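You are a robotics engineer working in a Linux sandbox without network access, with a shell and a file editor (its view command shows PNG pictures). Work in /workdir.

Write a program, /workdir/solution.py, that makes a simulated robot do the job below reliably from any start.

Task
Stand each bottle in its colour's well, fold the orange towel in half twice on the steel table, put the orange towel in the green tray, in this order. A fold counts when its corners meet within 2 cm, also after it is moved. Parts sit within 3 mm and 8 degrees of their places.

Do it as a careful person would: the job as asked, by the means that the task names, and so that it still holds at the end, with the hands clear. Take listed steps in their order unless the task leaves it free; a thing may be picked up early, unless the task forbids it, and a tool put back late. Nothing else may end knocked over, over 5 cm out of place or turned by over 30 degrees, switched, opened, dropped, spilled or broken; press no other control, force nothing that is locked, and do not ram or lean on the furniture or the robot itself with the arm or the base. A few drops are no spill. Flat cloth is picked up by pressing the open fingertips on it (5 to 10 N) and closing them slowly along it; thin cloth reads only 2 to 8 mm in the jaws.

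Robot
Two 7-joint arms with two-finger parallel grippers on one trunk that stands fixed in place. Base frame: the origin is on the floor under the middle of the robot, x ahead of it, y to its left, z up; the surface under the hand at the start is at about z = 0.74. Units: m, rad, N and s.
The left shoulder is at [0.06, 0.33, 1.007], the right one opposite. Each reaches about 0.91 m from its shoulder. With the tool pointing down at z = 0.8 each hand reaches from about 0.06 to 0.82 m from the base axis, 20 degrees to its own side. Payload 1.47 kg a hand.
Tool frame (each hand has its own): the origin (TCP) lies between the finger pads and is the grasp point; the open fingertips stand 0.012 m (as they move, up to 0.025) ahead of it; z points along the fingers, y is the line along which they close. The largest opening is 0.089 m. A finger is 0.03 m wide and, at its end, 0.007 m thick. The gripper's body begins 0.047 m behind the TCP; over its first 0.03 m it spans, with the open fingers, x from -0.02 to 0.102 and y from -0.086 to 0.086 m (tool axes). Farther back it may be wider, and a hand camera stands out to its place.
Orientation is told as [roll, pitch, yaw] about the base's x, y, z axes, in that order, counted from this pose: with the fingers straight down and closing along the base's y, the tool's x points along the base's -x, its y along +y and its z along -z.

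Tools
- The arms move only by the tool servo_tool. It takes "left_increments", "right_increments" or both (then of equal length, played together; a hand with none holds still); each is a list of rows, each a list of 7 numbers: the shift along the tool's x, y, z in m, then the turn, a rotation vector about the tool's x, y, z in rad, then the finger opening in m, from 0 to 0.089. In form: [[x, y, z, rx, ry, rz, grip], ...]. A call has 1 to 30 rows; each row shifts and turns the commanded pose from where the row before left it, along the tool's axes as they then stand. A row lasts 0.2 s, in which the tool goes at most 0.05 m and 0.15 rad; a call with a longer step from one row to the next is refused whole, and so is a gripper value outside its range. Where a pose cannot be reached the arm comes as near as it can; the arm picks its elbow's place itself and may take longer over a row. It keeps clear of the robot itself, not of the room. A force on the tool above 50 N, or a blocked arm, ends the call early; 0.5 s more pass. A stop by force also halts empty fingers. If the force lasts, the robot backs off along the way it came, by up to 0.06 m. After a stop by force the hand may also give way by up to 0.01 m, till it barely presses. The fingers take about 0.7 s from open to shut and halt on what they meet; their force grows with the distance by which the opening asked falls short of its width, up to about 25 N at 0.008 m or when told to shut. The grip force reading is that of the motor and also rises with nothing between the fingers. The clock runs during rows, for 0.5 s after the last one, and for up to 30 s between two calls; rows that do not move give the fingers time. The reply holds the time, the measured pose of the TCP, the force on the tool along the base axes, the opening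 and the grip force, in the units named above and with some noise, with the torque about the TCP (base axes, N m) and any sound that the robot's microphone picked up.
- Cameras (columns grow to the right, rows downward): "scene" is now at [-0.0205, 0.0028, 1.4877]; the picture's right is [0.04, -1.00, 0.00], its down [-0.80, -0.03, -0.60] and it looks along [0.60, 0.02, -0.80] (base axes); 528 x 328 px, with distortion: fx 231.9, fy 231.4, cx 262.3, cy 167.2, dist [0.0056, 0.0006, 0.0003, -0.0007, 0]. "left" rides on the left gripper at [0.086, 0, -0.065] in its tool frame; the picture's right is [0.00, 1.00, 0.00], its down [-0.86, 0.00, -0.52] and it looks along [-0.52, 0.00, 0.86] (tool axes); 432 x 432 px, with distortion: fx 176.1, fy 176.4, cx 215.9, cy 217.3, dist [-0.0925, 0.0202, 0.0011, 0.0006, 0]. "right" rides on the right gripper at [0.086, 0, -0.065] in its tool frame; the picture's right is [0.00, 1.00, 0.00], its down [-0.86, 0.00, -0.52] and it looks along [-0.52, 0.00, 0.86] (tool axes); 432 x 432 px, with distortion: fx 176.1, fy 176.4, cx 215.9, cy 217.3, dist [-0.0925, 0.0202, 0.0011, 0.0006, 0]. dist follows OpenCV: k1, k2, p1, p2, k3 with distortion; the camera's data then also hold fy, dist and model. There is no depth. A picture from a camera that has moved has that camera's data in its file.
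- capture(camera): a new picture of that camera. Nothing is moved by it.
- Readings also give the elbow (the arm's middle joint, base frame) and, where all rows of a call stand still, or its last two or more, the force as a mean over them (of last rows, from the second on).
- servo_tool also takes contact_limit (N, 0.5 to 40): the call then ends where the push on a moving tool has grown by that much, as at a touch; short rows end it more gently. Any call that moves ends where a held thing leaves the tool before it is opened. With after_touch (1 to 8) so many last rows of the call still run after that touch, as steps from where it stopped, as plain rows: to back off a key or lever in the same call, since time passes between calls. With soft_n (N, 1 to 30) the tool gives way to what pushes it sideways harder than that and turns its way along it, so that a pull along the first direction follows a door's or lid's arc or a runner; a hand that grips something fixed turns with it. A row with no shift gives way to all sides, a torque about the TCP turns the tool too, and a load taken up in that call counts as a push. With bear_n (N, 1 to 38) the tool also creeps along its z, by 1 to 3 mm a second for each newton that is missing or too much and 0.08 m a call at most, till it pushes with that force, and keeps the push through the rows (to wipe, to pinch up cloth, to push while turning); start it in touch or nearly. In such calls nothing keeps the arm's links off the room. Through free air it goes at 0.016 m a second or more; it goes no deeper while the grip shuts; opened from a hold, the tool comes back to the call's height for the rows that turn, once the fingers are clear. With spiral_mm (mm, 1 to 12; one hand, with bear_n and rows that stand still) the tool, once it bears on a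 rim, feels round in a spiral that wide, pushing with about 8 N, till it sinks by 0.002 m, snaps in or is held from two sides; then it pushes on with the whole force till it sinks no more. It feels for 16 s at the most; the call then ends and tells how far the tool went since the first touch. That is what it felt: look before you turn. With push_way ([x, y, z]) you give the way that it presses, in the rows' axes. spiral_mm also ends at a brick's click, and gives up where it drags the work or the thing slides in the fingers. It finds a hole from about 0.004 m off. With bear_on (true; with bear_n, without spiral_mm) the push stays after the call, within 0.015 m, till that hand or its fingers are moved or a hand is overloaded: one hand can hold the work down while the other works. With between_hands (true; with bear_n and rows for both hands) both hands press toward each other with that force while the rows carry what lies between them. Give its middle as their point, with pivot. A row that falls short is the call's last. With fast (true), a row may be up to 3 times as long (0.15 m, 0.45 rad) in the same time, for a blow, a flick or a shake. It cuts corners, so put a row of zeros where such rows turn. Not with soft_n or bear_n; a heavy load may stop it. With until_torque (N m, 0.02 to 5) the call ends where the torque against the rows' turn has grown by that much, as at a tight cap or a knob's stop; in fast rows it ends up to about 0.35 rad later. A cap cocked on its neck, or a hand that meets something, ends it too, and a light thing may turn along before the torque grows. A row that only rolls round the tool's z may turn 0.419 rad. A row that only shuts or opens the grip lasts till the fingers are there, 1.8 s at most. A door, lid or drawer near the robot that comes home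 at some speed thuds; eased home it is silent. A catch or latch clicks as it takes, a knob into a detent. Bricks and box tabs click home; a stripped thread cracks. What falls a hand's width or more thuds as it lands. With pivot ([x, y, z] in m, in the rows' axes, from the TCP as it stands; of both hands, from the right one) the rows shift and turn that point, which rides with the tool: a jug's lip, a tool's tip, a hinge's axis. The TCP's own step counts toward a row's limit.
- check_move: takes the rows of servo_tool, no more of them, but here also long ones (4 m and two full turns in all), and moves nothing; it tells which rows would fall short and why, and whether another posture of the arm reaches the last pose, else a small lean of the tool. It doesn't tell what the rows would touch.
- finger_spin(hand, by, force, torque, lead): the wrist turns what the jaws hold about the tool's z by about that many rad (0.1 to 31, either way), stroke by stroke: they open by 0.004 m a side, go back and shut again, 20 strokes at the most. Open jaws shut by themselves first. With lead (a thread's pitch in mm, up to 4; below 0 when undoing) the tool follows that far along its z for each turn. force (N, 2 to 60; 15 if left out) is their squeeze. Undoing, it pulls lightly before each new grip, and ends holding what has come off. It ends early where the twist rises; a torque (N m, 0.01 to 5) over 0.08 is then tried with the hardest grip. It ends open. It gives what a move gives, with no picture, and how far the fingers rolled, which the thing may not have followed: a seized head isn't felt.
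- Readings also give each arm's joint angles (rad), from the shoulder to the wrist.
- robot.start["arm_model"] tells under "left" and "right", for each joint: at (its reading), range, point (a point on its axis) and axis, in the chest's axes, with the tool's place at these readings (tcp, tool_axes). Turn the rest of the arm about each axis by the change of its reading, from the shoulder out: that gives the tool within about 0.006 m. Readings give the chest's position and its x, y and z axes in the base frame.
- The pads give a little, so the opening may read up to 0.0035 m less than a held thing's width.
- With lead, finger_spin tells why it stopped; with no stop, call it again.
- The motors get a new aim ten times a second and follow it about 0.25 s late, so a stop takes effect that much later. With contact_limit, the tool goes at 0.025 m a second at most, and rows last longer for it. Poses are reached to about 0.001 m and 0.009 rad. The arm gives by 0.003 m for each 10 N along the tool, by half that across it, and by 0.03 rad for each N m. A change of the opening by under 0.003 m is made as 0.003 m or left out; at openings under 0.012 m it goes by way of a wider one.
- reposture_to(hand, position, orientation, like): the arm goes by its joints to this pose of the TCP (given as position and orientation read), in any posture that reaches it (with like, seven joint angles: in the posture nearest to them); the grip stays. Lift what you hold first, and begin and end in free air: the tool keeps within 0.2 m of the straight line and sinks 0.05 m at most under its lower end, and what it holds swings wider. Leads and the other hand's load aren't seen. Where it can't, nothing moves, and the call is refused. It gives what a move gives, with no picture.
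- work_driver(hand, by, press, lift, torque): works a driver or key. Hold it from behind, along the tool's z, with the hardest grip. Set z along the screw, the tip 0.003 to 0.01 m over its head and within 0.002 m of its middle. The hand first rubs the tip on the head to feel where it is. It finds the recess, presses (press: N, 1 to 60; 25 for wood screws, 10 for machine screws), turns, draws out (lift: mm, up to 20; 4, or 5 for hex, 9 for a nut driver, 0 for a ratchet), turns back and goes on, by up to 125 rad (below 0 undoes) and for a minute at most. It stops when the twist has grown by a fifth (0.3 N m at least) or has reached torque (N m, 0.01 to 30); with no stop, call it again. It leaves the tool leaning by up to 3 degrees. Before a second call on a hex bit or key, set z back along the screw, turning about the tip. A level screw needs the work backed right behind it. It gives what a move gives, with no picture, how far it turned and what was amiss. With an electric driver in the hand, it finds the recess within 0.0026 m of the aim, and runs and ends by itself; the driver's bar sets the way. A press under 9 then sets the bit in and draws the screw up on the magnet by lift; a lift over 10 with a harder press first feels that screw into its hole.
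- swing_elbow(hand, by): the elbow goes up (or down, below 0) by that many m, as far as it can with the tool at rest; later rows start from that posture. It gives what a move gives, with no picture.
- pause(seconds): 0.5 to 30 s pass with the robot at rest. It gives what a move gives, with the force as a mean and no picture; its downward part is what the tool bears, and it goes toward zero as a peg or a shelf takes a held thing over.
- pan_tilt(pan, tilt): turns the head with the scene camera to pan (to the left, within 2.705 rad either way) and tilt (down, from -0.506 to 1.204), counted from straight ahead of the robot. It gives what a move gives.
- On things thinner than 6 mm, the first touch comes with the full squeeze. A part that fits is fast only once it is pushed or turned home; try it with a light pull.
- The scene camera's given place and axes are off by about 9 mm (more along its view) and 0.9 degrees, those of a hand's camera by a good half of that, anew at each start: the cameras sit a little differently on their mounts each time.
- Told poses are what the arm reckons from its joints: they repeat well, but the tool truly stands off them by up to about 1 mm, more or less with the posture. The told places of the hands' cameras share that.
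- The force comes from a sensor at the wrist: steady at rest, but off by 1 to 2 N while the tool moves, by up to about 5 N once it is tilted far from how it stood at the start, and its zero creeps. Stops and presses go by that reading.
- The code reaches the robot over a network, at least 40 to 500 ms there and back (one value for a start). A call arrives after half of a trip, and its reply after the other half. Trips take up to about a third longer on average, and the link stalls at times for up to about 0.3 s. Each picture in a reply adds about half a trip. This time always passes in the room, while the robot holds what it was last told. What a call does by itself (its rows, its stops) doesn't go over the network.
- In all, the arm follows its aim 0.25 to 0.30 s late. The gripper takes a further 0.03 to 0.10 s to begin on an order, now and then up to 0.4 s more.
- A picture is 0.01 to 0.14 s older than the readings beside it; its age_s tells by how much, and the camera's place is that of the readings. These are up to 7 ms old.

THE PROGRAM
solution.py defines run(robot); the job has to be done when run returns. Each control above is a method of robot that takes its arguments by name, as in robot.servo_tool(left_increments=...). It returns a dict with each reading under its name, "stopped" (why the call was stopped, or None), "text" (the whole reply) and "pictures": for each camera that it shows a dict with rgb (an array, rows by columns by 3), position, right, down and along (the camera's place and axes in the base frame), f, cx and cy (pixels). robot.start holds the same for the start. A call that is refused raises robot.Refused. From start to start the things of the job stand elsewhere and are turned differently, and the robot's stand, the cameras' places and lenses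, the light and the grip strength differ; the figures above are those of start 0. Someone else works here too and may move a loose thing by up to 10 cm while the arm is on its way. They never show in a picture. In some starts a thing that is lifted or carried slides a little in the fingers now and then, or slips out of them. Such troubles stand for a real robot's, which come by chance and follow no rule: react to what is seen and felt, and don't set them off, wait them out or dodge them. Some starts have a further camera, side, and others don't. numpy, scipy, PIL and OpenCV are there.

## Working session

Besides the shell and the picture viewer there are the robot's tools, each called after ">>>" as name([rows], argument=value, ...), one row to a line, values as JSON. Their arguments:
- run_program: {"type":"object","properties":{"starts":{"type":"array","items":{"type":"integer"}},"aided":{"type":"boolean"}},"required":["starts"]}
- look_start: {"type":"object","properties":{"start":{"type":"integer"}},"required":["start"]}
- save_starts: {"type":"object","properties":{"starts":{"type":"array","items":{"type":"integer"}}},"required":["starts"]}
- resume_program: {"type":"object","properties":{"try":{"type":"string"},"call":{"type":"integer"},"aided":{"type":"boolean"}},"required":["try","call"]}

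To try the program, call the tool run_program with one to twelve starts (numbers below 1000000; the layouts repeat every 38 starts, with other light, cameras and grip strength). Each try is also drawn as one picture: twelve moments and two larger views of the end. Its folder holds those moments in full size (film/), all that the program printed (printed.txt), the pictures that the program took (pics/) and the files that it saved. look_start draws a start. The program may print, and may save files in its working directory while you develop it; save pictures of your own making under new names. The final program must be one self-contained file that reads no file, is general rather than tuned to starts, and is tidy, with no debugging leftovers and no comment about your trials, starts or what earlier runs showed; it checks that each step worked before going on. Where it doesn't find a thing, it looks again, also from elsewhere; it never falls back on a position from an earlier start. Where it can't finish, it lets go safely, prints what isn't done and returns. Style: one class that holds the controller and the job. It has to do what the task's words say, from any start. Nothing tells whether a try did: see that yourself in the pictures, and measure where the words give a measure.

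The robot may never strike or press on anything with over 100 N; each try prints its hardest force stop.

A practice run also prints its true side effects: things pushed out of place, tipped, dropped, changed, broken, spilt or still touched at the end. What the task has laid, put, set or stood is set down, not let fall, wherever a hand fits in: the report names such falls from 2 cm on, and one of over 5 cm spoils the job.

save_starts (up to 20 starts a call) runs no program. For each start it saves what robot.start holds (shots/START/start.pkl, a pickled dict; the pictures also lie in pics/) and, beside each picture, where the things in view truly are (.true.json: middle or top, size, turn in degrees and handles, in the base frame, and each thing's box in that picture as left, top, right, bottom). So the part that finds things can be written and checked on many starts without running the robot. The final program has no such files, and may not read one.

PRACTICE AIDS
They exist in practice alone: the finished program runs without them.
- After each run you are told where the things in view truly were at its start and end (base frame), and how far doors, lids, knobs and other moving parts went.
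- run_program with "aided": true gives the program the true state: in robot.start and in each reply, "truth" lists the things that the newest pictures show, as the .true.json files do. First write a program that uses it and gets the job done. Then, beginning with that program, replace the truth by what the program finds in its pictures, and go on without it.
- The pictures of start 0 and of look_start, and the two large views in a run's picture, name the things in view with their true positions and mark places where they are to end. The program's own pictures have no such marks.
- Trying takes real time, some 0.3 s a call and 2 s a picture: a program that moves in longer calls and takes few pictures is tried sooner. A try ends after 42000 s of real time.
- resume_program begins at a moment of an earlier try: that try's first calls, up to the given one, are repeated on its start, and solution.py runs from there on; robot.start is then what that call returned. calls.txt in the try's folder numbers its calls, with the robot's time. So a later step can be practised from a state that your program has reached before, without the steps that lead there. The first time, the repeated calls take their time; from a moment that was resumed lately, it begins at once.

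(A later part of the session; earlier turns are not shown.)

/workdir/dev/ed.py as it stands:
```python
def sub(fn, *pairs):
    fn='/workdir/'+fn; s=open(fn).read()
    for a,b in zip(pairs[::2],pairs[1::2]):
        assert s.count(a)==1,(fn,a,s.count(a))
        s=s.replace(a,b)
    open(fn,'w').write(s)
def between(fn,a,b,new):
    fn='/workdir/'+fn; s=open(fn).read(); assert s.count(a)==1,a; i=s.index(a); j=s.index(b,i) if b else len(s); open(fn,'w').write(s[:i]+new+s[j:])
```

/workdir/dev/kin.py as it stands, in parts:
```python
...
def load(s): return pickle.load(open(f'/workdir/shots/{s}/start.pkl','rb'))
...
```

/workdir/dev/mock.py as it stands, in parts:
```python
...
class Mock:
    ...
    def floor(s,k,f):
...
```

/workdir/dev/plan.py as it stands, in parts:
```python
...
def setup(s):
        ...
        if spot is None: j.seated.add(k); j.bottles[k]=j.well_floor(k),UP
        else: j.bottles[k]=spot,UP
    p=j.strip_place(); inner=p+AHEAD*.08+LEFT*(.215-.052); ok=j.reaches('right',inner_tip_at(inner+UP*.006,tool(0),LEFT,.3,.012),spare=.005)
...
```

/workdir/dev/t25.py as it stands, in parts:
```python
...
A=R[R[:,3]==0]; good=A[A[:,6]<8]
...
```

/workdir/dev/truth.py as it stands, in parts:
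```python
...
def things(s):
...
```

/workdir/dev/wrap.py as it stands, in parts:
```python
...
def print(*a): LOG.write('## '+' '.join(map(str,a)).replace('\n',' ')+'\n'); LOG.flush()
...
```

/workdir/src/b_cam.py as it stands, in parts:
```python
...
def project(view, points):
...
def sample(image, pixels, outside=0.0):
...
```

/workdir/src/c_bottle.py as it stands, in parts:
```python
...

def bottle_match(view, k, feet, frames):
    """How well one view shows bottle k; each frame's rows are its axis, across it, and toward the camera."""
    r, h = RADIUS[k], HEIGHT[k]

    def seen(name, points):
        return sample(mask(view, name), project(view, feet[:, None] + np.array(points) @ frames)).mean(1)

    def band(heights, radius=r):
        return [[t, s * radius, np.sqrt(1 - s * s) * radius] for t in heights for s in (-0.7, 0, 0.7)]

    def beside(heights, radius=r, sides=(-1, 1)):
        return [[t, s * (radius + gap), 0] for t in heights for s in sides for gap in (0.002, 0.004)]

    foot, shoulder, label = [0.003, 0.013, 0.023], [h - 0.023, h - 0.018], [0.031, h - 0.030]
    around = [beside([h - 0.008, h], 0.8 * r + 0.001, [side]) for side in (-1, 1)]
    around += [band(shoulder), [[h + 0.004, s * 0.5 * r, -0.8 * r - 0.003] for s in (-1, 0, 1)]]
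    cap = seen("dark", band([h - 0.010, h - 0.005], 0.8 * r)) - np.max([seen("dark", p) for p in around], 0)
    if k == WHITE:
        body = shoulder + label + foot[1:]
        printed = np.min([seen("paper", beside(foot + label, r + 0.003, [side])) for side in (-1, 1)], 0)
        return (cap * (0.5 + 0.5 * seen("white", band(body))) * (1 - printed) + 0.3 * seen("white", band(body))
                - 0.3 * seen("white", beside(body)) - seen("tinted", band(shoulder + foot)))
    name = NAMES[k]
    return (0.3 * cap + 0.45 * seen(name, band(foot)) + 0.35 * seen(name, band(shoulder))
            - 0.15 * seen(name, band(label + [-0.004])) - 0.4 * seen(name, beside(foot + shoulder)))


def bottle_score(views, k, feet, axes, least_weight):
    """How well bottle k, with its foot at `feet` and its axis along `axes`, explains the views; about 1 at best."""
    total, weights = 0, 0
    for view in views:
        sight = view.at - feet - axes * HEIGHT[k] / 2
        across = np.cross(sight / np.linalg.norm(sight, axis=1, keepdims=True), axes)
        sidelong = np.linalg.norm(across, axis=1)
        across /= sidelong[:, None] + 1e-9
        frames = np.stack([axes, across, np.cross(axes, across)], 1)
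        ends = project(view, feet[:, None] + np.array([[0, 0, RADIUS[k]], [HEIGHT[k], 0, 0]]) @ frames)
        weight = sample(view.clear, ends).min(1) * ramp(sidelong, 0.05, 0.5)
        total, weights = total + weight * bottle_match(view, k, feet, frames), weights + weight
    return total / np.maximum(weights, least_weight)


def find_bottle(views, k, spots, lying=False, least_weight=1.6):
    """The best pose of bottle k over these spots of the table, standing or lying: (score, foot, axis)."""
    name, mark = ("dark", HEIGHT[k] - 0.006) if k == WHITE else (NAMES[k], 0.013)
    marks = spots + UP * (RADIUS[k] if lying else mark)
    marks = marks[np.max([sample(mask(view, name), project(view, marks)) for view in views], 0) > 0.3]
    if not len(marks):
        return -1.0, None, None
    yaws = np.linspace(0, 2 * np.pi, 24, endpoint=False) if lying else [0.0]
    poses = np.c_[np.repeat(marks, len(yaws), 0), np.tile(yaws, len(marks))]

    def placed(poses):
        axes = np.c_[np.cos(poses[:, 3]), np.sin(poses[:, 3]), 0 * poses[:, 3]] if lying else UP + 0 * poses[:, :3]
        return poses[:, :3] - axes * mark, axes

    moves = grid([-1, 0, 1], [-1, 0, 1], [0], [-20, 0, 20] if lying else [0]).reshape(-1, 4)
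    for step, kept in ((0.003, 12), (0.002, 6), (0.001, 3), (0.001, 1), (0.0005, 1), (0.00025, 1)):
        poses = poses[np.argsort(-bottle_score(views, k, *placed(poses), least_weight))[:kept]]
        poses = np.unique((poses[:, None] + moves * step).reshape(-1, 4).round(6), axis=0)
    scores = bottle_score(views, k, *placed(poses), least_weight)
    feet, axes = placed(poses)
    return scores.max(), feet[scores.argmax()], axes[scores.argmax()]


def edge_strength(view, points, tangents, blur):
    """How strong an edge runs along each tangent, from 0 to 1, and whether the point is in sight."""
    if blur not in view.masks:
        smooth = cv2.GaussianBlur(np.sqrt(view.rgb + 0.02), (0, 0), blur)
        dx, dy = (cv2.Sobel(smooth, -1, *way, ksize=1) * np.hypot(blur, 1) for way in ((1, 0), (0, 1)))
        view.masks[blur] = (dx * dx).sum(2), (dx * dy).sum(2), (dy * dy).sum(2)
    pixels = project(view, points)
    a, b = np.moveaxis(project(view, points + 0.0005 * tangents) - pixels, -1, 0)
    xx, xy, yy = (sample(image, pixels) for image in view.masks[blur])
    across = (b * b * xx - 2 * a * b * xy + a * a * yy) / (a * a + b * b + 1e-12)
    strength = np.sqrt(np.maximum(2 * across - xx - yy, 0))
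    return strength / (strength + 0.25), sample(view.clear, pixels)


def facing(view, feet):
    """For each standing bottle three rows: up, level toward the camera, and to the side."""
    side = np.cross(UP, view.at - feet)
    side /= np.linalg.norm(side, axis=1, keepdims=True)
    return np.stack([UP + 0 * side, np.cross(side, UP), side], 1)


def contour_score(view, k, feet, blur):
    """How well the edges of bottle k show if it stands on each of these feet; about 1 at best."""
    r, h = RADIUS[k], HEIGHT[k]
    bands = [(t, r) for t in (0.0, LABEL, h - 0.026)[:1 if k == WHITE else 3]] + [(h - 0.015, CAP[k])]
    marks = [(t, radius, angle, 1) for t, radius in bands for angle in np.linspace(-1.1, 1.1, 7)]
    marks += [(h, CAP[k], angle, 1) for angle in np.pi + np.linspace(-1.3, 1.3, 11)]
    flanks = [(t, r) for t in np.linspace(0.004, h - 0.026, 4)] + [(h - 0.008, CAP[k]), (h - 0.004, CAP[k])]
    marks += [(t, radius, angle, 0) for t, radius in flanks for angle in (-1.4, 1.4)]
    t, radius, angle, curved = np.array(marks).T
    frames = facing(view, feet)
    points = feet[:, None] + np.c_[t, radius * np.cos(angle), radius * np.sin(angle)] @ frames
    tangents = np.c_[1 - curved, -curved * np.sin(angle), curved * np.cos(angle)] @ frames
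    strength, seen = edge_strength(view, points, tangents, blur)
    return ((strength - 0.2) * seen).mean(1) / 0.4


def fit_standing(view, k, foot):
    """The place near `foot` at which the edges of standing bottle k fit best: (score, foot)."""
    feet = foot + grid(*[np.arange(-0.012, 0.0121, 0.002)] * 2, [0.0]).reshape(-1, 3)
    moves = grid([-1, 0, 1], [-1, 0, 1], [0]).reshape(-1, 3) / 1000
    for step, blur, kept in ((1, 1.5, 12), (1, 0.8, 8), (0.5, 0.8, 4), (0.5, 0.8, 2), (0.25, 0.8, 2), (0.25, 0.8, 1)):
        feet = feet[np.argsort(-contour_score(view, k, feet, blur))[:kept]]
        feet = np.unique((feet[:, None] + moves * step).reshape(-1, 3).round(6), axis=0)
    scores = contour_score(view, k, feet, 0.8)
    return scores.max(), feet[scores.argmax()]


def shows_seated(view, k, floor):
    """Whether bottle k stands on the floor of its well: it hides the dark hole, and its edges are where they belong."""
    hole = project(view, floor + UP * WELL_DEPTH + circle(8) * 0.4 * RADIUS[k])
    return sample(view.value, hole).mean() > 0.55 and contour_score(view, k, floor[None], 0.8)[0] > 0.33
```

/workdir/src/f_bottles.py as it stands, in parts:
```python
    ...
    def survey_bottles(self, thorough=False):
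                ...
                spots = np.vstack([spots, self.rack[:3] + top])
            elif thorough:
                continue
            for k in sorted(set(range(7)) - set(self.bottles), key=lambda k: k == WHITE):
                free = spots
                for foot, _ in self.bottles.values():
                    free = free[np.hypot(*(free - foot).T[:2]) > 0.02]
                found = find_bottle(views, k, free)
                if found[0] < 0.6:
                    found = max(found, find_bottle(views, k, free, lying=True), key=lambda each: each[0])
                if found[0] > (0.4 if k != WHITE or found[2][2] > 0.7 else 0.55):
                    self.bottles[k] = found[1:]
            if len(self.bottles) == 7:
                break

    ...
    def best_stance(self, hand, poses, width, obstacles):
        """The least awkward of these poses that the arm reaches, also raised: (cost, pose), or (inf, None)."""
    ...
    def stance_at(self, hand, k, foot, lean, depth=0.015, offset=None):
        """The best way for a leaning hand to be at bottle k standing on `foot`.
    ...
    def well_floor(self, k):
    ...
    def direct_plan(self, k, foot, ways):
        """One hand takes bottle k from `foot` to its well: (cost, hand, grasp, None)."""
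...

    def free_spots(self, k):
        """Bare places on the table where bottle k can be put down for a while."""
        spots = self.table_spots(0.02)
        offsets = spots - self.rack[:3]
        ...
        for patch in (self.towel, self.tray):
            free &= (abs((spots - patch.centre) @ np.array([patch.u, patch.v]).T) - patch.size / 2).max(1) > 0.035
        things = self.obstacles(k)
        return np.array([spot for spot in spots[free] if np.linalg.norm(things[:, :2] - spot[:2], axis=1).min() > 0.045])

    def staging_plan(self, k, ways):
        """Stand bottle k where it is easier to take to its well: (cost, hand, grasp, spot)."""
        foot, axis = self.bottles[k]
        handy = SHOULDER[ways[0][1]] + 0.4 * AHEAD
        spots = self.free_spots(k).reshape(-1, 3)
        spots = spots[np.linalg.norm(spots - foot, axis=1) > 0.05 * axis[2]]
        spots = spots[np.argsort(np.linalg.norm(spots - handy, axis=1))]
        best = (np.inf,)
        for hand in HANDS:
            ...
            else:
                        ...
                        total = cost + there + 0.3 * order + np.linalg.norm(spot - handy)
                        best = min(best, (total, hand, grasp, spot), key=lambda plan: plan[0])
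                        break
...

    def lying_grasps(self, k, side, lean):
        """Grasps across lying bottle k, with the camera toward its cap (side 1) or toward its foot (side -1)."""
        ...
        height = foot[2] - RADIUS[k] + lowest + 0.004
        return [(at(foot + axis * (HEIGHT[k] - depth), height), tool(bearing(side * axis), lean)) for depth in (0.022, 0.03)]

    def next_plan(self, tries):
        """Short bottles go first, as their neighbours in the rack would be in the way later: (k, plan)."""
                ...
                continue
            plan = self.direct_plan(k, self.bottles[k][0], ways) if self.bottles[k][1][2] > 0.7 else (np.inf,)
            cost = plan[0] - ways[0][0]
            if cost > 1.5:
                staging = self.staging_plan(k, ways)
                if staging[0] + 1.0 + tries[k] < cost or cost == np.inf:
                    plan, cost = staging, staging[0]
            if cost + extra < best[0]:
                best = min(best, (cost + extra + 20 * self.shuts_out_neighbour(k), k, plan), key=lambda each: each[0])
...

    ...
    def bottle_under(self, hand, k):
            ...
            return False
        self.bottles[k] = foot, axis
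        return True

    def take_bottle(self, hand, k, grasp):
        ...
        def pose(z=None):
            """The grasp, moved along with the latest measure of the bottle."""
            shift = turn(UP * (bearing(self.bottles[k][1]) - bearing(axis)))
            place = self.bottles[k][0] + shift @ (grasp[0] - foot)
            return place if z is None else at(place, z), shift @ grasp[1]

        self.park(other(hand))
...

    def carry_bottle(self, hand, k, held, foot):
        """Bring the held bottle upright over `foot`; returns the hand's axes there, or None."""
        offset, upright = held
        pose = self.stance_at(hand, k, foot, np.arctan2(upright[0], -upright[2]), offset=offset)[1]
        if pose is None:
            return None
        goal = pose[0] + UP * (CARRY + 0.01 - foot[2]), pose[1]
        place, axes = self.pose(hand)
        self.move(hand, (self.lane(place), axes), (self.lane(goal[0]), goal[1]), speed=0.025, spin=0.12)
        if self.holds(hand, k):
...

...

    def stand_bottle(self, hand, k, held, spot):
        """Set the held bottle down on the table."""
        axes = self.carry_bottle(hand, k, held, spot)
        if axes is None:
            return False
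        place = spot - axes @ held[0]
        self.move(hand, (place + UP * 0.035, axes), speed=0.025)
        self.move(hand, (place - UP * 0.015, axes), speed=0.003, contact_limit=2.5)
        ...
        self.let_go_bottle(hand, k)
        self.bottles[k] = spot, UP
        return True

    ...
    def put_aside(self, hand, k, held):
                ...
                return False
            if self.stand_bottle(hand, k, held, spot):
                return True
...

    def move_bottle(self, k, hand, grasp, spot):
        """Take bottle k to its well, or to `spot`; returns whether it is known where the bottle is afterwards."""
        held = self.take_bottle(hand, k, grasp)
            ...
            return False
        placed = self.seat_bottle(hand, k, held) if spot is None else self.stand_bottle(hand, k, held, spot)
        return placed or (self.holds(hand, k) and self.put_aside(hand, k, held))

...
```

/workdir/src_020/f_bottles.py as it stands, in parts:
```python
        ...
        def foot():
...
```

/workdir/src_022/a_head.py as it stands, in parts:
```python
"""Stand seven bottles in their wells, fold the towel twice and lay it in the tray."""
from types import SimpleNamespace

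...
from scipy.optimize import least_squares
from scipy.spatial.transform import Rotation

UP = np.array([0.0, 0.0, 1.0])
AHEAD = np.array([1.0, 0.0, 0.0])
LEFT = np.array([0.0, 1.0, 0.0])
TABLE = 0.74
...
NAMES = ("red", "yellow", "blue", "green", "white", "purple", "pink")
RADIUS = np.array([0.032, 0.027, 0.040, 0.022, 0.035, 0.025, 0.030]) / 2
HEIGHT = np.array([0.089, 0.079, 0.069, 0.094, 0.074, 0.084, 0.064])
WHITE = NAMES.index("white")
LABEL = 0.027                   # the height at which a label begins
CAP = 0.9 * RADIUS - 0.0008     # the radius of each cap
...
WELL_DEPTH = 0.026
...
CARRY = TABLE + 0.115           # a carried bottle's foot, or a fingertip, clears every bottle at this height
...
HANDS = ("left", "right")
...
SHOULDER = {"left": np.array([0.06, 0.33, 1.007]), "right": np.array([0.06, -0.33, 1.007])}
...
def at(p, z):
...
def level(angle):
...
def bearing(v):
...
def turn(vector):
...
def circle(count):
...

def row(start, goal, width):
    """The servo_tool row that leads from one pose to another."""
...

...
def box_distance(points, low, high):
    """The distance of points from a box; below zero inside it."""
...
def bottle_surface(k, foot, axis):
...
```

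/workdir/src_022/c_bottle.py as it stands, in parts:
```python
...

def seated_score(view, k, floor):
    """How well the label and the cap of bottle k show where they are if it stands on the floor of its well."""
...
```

View /workdir/dev/a.png

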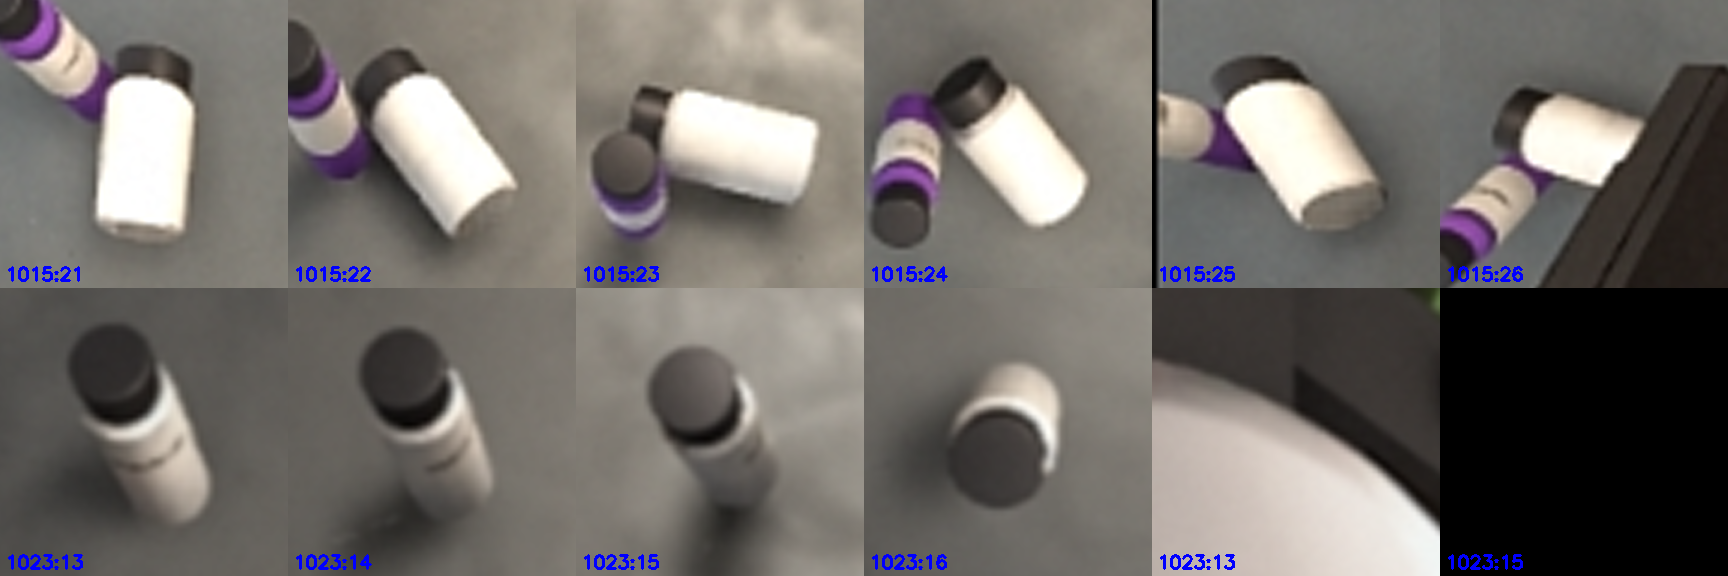

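```bash
cd /workdir/dev; python3 - <<'E'
from ed import *
between('src/c_bottle.py','def edge_strength',None,'')
s=open('/workdir/src_022/c_bottle.py').read()
edge=s[s.index('def edge_strength'):s.index('def facing')]
sub('src/c_bottle.py','''def bottle_match(view, k, feet, frames):''',edge+'''def facing(view, k, feet, axes):
    """For each bottle three rows: its axis, across it, and toward the camera; and how much from the side it is seen."""
    sight = view.at - feet - axes * HEIGHT[k] / 2
    across = np.cross(sight / np.linalg.norm(sight, axis=1, keepdims=True), axes)
    sidelong = np.linalg.norm(across, axis=1)
    across /= sidelong[:, None] + 1e-9
    return np.stack([axes + 0 * across, across, np.cross(axes, across)], 1), sidelong


def contour_score(view, k, feet, axes, blur):
    """How well the edges of bottle k show in each of these poses; about 1 at best."""
    r, h = RADIUS[k], HEIGHT[k]
    bands = [(t, r) for t in (0.0, LABEL, h - 0.026)[:1 if k == WHITE else 3]] + [(h - 0.015, CAP[k])]
    marks = [(t, radius, angle, 1) for t, radius in bands for angle in np.linspace(-1.1, 1.1, 7)]
    marks += [(h, CAP[k], angle, 1) for angle in np.pi + np.linspace(-1.3, 1.3, 11)]
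    flanks = [(t, r) for t in np.linspace(0.004, h - 0.026, 4)] + [(h - 0.008, CAP[k]), (h - 0.004, CAP[k])]
    marks += [(t, radius, angle, 0) for t, radius in flanks for angle in (-1.4, 1.4)]
    t, radius, angle, curved = np.array(marks).T
    frames = facing(view, k, feet, axes)[0]
    points = feet[:, None] + np.c_[t, radius * np.sin(angle), radius * np.cos(angle)] @ frames
    tangents = np.c_[1 - curved, curved * np.cos(angle), -curved * np.sin(angle)] @ frames
    strength, seen = edge_strength(view, points, tangents, blur)
    return ((strength - 0.2) * seen).mean(1) / 0.4


def bottle_match(view, k, feet, frames):''',
'''        sight = view.at - feet - axes * HEIGHT[k] / 2
        across = np.cross(sight / np.linalg.norm(sight, axis=1, keepdims=True), axes)
        sidelong = np.linalg.norm(across, axis=1)
        across /= sidelong[:, None] + 1e-9
        frames = np.stack([axes, across, np.cross(axes, across)], 1)
''','''        frames, sidelong = facing(view, k, feet, axes)
''',
'def bottle_score(views, k, feet, axes, least_weight):','def bottle_score(views, k, feet, axes, least_weight, edges):',
'''        total, weights = total + weight * bottle_match(view, k, feet, frames), weights + weight
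''','''        match = bottle_match(view, k, feet, frames)
        if edges:
            match = 0.7 * match + 0.5 * contour_score(view, k, feet, axes, 1.2)
        total, weights = total + weight * match, weights + weight
''',
'''    for step, kept in ((0.003, 12), (0.002, 6), (0.001, 3), (0.001, 1), (0.0005, 1), (0.00025, 1)):
        poses = poses[np.argsort(-bottle_score(views, k, *placed(poses), least_weight))[:kept]]
''','''    poses = poses[np.argsort(-bottle_score(views, k, *placed(poses), least_weight, False))[:400]]
    for step, kept in ((0.003, 12), (0.002, 6), (0.001, 3), (0.001, 1), (0.0005, 1), (0.00025, 1)):
        poses = poses[np.argsort(-bottle_score(views, k, *placed(poses), least_weight, True))[:kept]]
''',
'scores = bottle_score(views, k, *placed(poses), least_weight)','scores = bottle_score(views, k, *placed(poses), least_weight, True)',
'least_weight=1.6','least_weight=2.2')
open('/workdir/src/c_bottle.py','a').write(s[s.index('def fit_standing'):s.index('def seated_score')].replace('contour_score(view, k, feet, ','contour_score(view, k, feet, UP, ')+'''def shows_seated(view, k, floor):
    """Whether bottle k stands on the floor of its well: it hides the dark hole, and its edges are where they belong."""
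    hole = project(view, floor + UP * WELL_DEPTH + circle(8) * 0.4 * RADIUS[k])
    return sample(view.value, hole).mean() > 0.55 and contour_score(view, k, floor[None], UP, 0.8)[0] > 0.33
''')
E
export OMP_NUM_THREADS=1; time python3 t25.py /tmp/r2.npy | grep -v "^ \[ 799"; python3 -c "
import numpy as np
for f in 'r1','r2':
    R=np.load('/tmp/%s.npy'%f); A=R[(R[:,3]==0)&(R[:,6]<8)]; print(np.percentile(A[:,6],[50,90,99,100]).round(1))"
```

```text
red n 60 [0.74 0.87 1.05] false max 0.16
yellow n 51 [0.77 0.85 0.97] false max 0.16
blue n 51 [0.62 0.83 0.98] false max 0.14
green n 57 [0.69 0.8  0.99] false max -0.0
white n 46 [0.51 0.69 0.89] false max 0.39
purple n 53 [0.7  0.88 1.04] false max -0.07
pink n 42 [0.73 0.79 0.91] false max 0.36
wrong
[[831.    45.     6.     0.     0.     0.15  25.32]]
lying
[[ 799.     39.      2.      0.      1.      0.97    2.63]
 [ 831.     45.      1.      0.      1.      0.86    0.49]
 [ 851.     17.      6.      0.      1.      0.84    0.69]
 [ 851.     22.      6.      0.      1.      1.      3.45]
 [ 851.     79.      5.      0.      1.      0.85    1.43]
 [1010.     29.      1.      0.      1.      0.86    1.27]
 [1010.     40.      1.      0.      1.      0.85    1.17]
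 [1010.     51.      1.      0.      1.      0.85    1.23]
 [1011.     18.      6.      0.      1.      0.85    0.87]
 [1011.     43.      6.      0.      1.      0.83    0.53]
 [1011.     54.      6.      0.      1.      0.85    1.27]
 [1015.     21.      4.      0.      1.      0.78    1.31]]
[1.4 2.7 4.  5.3]
[1.3 2.4 3.5 4.8]
real	1m18.026s
user	2m16.285s
sys	0m13.043s
```

```bash
cd /workdir/dev; python3 - <<'E'
from ed import *
sub('src/a_head.py','''def row(start, goal, width):''','''def moved_along(pose, before, after):
    """A hand's pose at a bottle, shifted and turned about the vertical as the bottle is: from one (foot, axis) to another."""
    swing = turn(UP * (bearing(after[1]) - bearing(before[1])))
    return after[0] + swing @ (pose[0] - before[0]), swing @ pose[1]


def row(start, goal, width):''')
F='src/f_bottles.py'
sub(F,'''                if found[0] < 0.6:''','''                if found[0] < 0.75:''',
'''                if found[0] > (0.4 if k != WHITE or found[2][2] > 0.7 else 0.55):''','''                if found[0] > 0.45:''',
'''    def free_spots(self, k):
        """Bare places on the table where bottle k can be put down for a while."""
''','''    def free_spots(self, k, hand, room=0.045):
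        """Bare places on the table where bottle k can be put down for a while, the handiest for this hand first."""
''',
'''        things = self.obstacles(k)
        return np.array([spot for spot in spots[free] if np.linalg.norm(things[:, :2] - spot[:2], axis=1).min() > 0.045])
''','''        spots = spots[free & (KDTree(self.obstacles(k)[:, :2]).query(spots[:, :2])[0] > room)]
        return spots[np.argsort(np.linalg.norm(spots - SHOULDER[hand] - 0.4 * AHEAD, axis=1))]
''',
'''        """Stand bottle k where it is easier to take to its well: (cost, hand, grasp, spot)."""''',
'''        """Stand bottle k where it is easier to take to its well: (cost, hand, grasp, new foot and axis)."""''',
'''        spots = self.free_spots(k).reshape(-1, 3)
        spots = spots[np.linalg.norm(spots - foot, axis=1) > 0.05 * axis[2]]
        spots = spots[np.argsort(np.linalg.norm(spots - handy, axis=1))]
''','''        spots = self.free_spots(k, ways[0][1])
        spots = spots[np.linalg.norm(spots - foot, axis=1) > 0.05 * axis[2]]
''',
'''(total, hand, grasp, spot), key''','''(total, hand, grasp, (spot, UP)), key''',
'''    def lying_grasps(self, k, side, lean):''','''    def turning_plan(self, k):
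        """Lay lying bottle k down crosswise in the clear, to be stood up from there: (cost, hand, grasp, new foot and axis)."""
        obstacles, width = self.obstacles(k), 2 * RADIUS[k] + 0.016
        plans = [(np.inf,)]
        for hand in HANDS:
            poses = [pose for side in (1, -1) for lean in (0.0, 0.35, -0.35, 0.6, -0.6)
                     for pose in self.lying_grasps(k, side, lean, (0.5 * HEIGHT[k], 0.02, HEIGHT[k] - 0.015))]
            cost, grasp = self.best_stance(hand, poses, width, obstacles)
            spots = self.free_spots(k, "left", 0.085)[:60:4] if grasp else []
            for spot, axis in product(spots, (LEFT, -LEFT)):
                target = spot + UP * RADIUS[k] - axis * HEIGHT[k] / 2, axis
                if self.best_stance(hand, [moved_along(grasp, self.bottles[k], target)], width, obstacles)[0] < 1:
                    plans.append((cost + 2, hand, grasp, target))
                    break
        return min(plans, key=lambda plan: plan[0])

    def lying_grasps(self, k, side, lean, depths=(0.022, 0.03)):''',
'''lean)) for depth in (0.022, 0.03)]''','''lean)) for depth in depths]''',
'''            plan = self.direct_plan(k, self.bottles[k][0], ways) if self.bottles[k][1][2] > 0.7 else (np.inf,)
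''','''            standing = self.bottles[k][1][2] > 0.7
            plan = self.direct_plan(k, self.bottles[k][0], ways) if standing else (np.inf,)
''',
'''                staging = self.staging_plan(k, ways)
''','''                staging = self.staging_plan(k, ways)
                if not standing and (staging[0] == np.inf or tries[k] % 3 == 2):
                    staging = min(self.turning_plan(k), (staging[0] + 9, *staging[1:]), key=lambda each: each[0])
''',
'''            shift = turn(UP * (bearing(self.bottles[k][1]) - bearing(axis)))
            place = self.bottles[k][0] + shift @ (grasp[0] - foot)
            return place if z is None else at(place, z), shift @ grasp[1]
''','''            place, axes = moved_along(grasp, (foot, axis), self.bottles[k])
            return place if z is None else at(place, z), axes
''',
'''    def carry_bottle(self, hand, k, held, foot):
        """Bring the held bottle upright over `foot`; returns the hand's axes there, or None."""
        offset, upright = held
        pose = self.stance_at(hand, k, foot, np.arctan2(upright[0], -upright[2]), offset=offset)[1]
        if pose is None:
            return None
        goal = pose[0] + UP * (CARRY + 0.01 - foot[2]), pose[1]
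        place, axes = self.pose(hand)
''','''    def carry_bottle(self, hand, k, held, foot, axis=UP):
        """Bring the held bottle over `foot`, upright or lying along `axis`; returns the hand's axes there, or None."""
        (offset, upright), (place, axes) = held, self.pose(hand)
        if axis[2] > 0.7:
            pose = self.stance_at(hand, k, foot, np.arctan2(upright[0], -upright[2]), offset=offset)[1]
        else:
            pose = moved_along((place, axes), (place + axes @ offset, axes @ upright), (foot, axis))
        if pose is None:
            return None
        goal = pose[0] + UP * (CARRY + 0.02 - 0.01 * axis[2] - foot[2]), pose[1]
''',
'''    def stand_bottle(self, hand, k, held, spot):
        """Set the held bottle down on the table."""
        axes = self.carry_bottle(hand, k, held, spot)
        if axes is None:
            return False
        place = spot - axes @ held[0]
''','''    def set_down(self, hand, k, held, foot, axis=UP):
        """Set the held bottle down on the table."""
        axes = self.carry_bottle(hand, k, held, foot, axis)
        if axes is None:
            return False
        place = foot - axes @ held[0]
''',
'''        self.bottles[k] = spot, UP
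''','''        self.bottles[k] = foot, axis
''',
'''        spots = self.free_spots(k).reshape(-1, 3)
        for spot in spots[np.argsort(np.linalg.norm(spots - SHOULDER[hand] - 0.42 * AHEAD, axis=1))][:60:4]:
''','''        for spot in self.free_spots(k, hand)[:60:4]:
''','self.stand_bottle(hand, k, held, spot):','self.set_down(hand, k, held, spot):',
'''    def move_bottle(self, k, hand, grasp, spot):
        """Take bottle k to its well, or to `spot`;''','''    def move_bottle(self, k, hand, grasp, target):
        """Take bottle k to its well, or to `target`;''',
'''if spot is None else self.stand_bottle(hand, k, held, spot)''','''if target is None else self.set_down(hand, k, held, *target)''')
sub(F,"goal = pose[0] + UP * (CARRY + 0.02 - 0.01 * axis[2] - foot[2]), pose[1]","goal = pose[0] + UP * (CARRY + 0.01 + RADIUS[k] * (1 - axis[2]) - foot[2]), pose[1]")
sub('src/a_head.py','from types import','from itertools import product\nfrom types import','from scipy.spatial.transform','from scipy.spatial import KDTree\nfrom scipy.spatial.transform')
sub('dev/plan.py','else: j.bottles[k]=spot,UP','else: j.bottles[k]=spot')
E
cat > t26.py <<'E'
from lib import *
from plan import setup
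from multiprocessing import Pool
def one(n):
    g=np.random.default_rng(n); j=setup(n%38); k=int(g.integers(7)); order=np.argsort(HEIGHT).tolist()
    for a in order[:order.index(k)]: j.seated.add(a); j.bottles[a]=j.well_floor(a),UP
    while True:
        c=np.array([g.uniform(j.rack[0]-.37,j.rack[0]+.05),g.uniform(j.rack[1]-.2,j.rack[1]+.58),TABLE+RADIUS[k]]); ax=level(g.uniform(0,6.28)); P=bottle_surface(k,c-ax*HEIGHT[k]/2,ax)
        if box_distance(P-at(j.rack,TABLE),np.array([-.037,-.2,-1]),np.array([.3,.2,1])).min()>0 and KDTree(j.obstacles(k)).query(P)[0].min()>.004: break
    j.bottles[k]=c-ax*HEIGHT[k]/2,ax; tries=[0]*7; out=[]; t=time.time()
    while True:
        a,plan=j.next_plan(tries)
        if a is None: break
        tries[a]+=1; cost,h,gr,T=plan; out.append('%s%s%d%s'%(NAMES[a][:2] if a!=k else NAMES[a][:2].upper(),h[0],round(100*np.arcsin(gr[1][2,0])),'' if T is None else '>S' if T[1][2] else '>L'))
        if T is None: j.seated.add(a); j.bottles[a]=j.well_floor(a),UP
        else: j.bottles[a]=T
    return len(j.seated)==7,'>L' in ' '.join(out),'%d %s rel %s yaw %d abs %s '%(n,NAMES[k],(c-j.rack[:3])[:2].round(2),np.degrees(bearing(ax)),c[:2].round(2))+' '.join(out)+' %.0fs'%(time.time()-t)
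R=Pool(2).map(one,range(int(sys.argv[1]),int(sys.argv[2])),1)
print('ok',sum(r[0] for r in R),'of',len(R),'turned',sum(r[1] for r in R))
for r in R:
    if not r[0] or r[1]: print('ok  ' if r[0] else 'FAIL',r[2])
E
export OMP_NUM_THREADS=1; time python3 t26.py 0 100
```

```text
ok 98 of 100 turned 8
ok   18 pink rel [0.04 0.24] yaw -128 abs [0.73 0.19] bll45 whl45 yel0 pul60 rel0 grl25 PIl0>L PIl-50>S PIr0 8s
FAIL 23 red rel [-0.1 -0.1] yaw 40 abs [ 0.59 -0.2 ] grl45 2s
ok   24 blue rel [-0.36  0.43] yaw -143 abs [0.38 0.43] whr45 yel25 rel25 grl45 pul60 BLl60>L BLl-50>S BLl25 11s
ok   28 white rel [0.  0.4] yaw 11 abs [0.74 0.35] yel25 pur25 rel25 grl45 WHl60>L WHl-50>S WHr25 8s
ok   31 green rel [-0.34  0.32] yaw 170 abs [0.45 0.27] GRl60>L GRl-50>S GRr45 2s
FAIL 50 purple rel [-0.02  0.23] yaw -9 abs [0.77 0.13] rel45 grr60 4s
ok   52 pink rel [-0.13  0.21] yaw 2 abs [0.56 0.16] bll45 whl45 yel0 pur25 rel0 grl25 PIl35>L PIl-50>S PIr0 10s
ok   74 yellow rel [-0.13  0.21] yaw 1 abs [0.61 0.16] pur45 rel45 grl45 YEl35>L YEl-50>S YEl25 8s
ok   75 white rel [0.02 0.39] yaw -26 abs [0.71 0.34] yel0 pul60 rel0 grl25 WHl35>L WHl-50>S WHr0 9s
ok   84 white rel [0.01 0.38] yaw -41 abs [0.7  0.33] yel0 pul60 rel0 grl25 WHl60>L WHl-50>S WHr0 9s
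real	4m2.748s
user	7m56.979s
sys	0m0.339s
```

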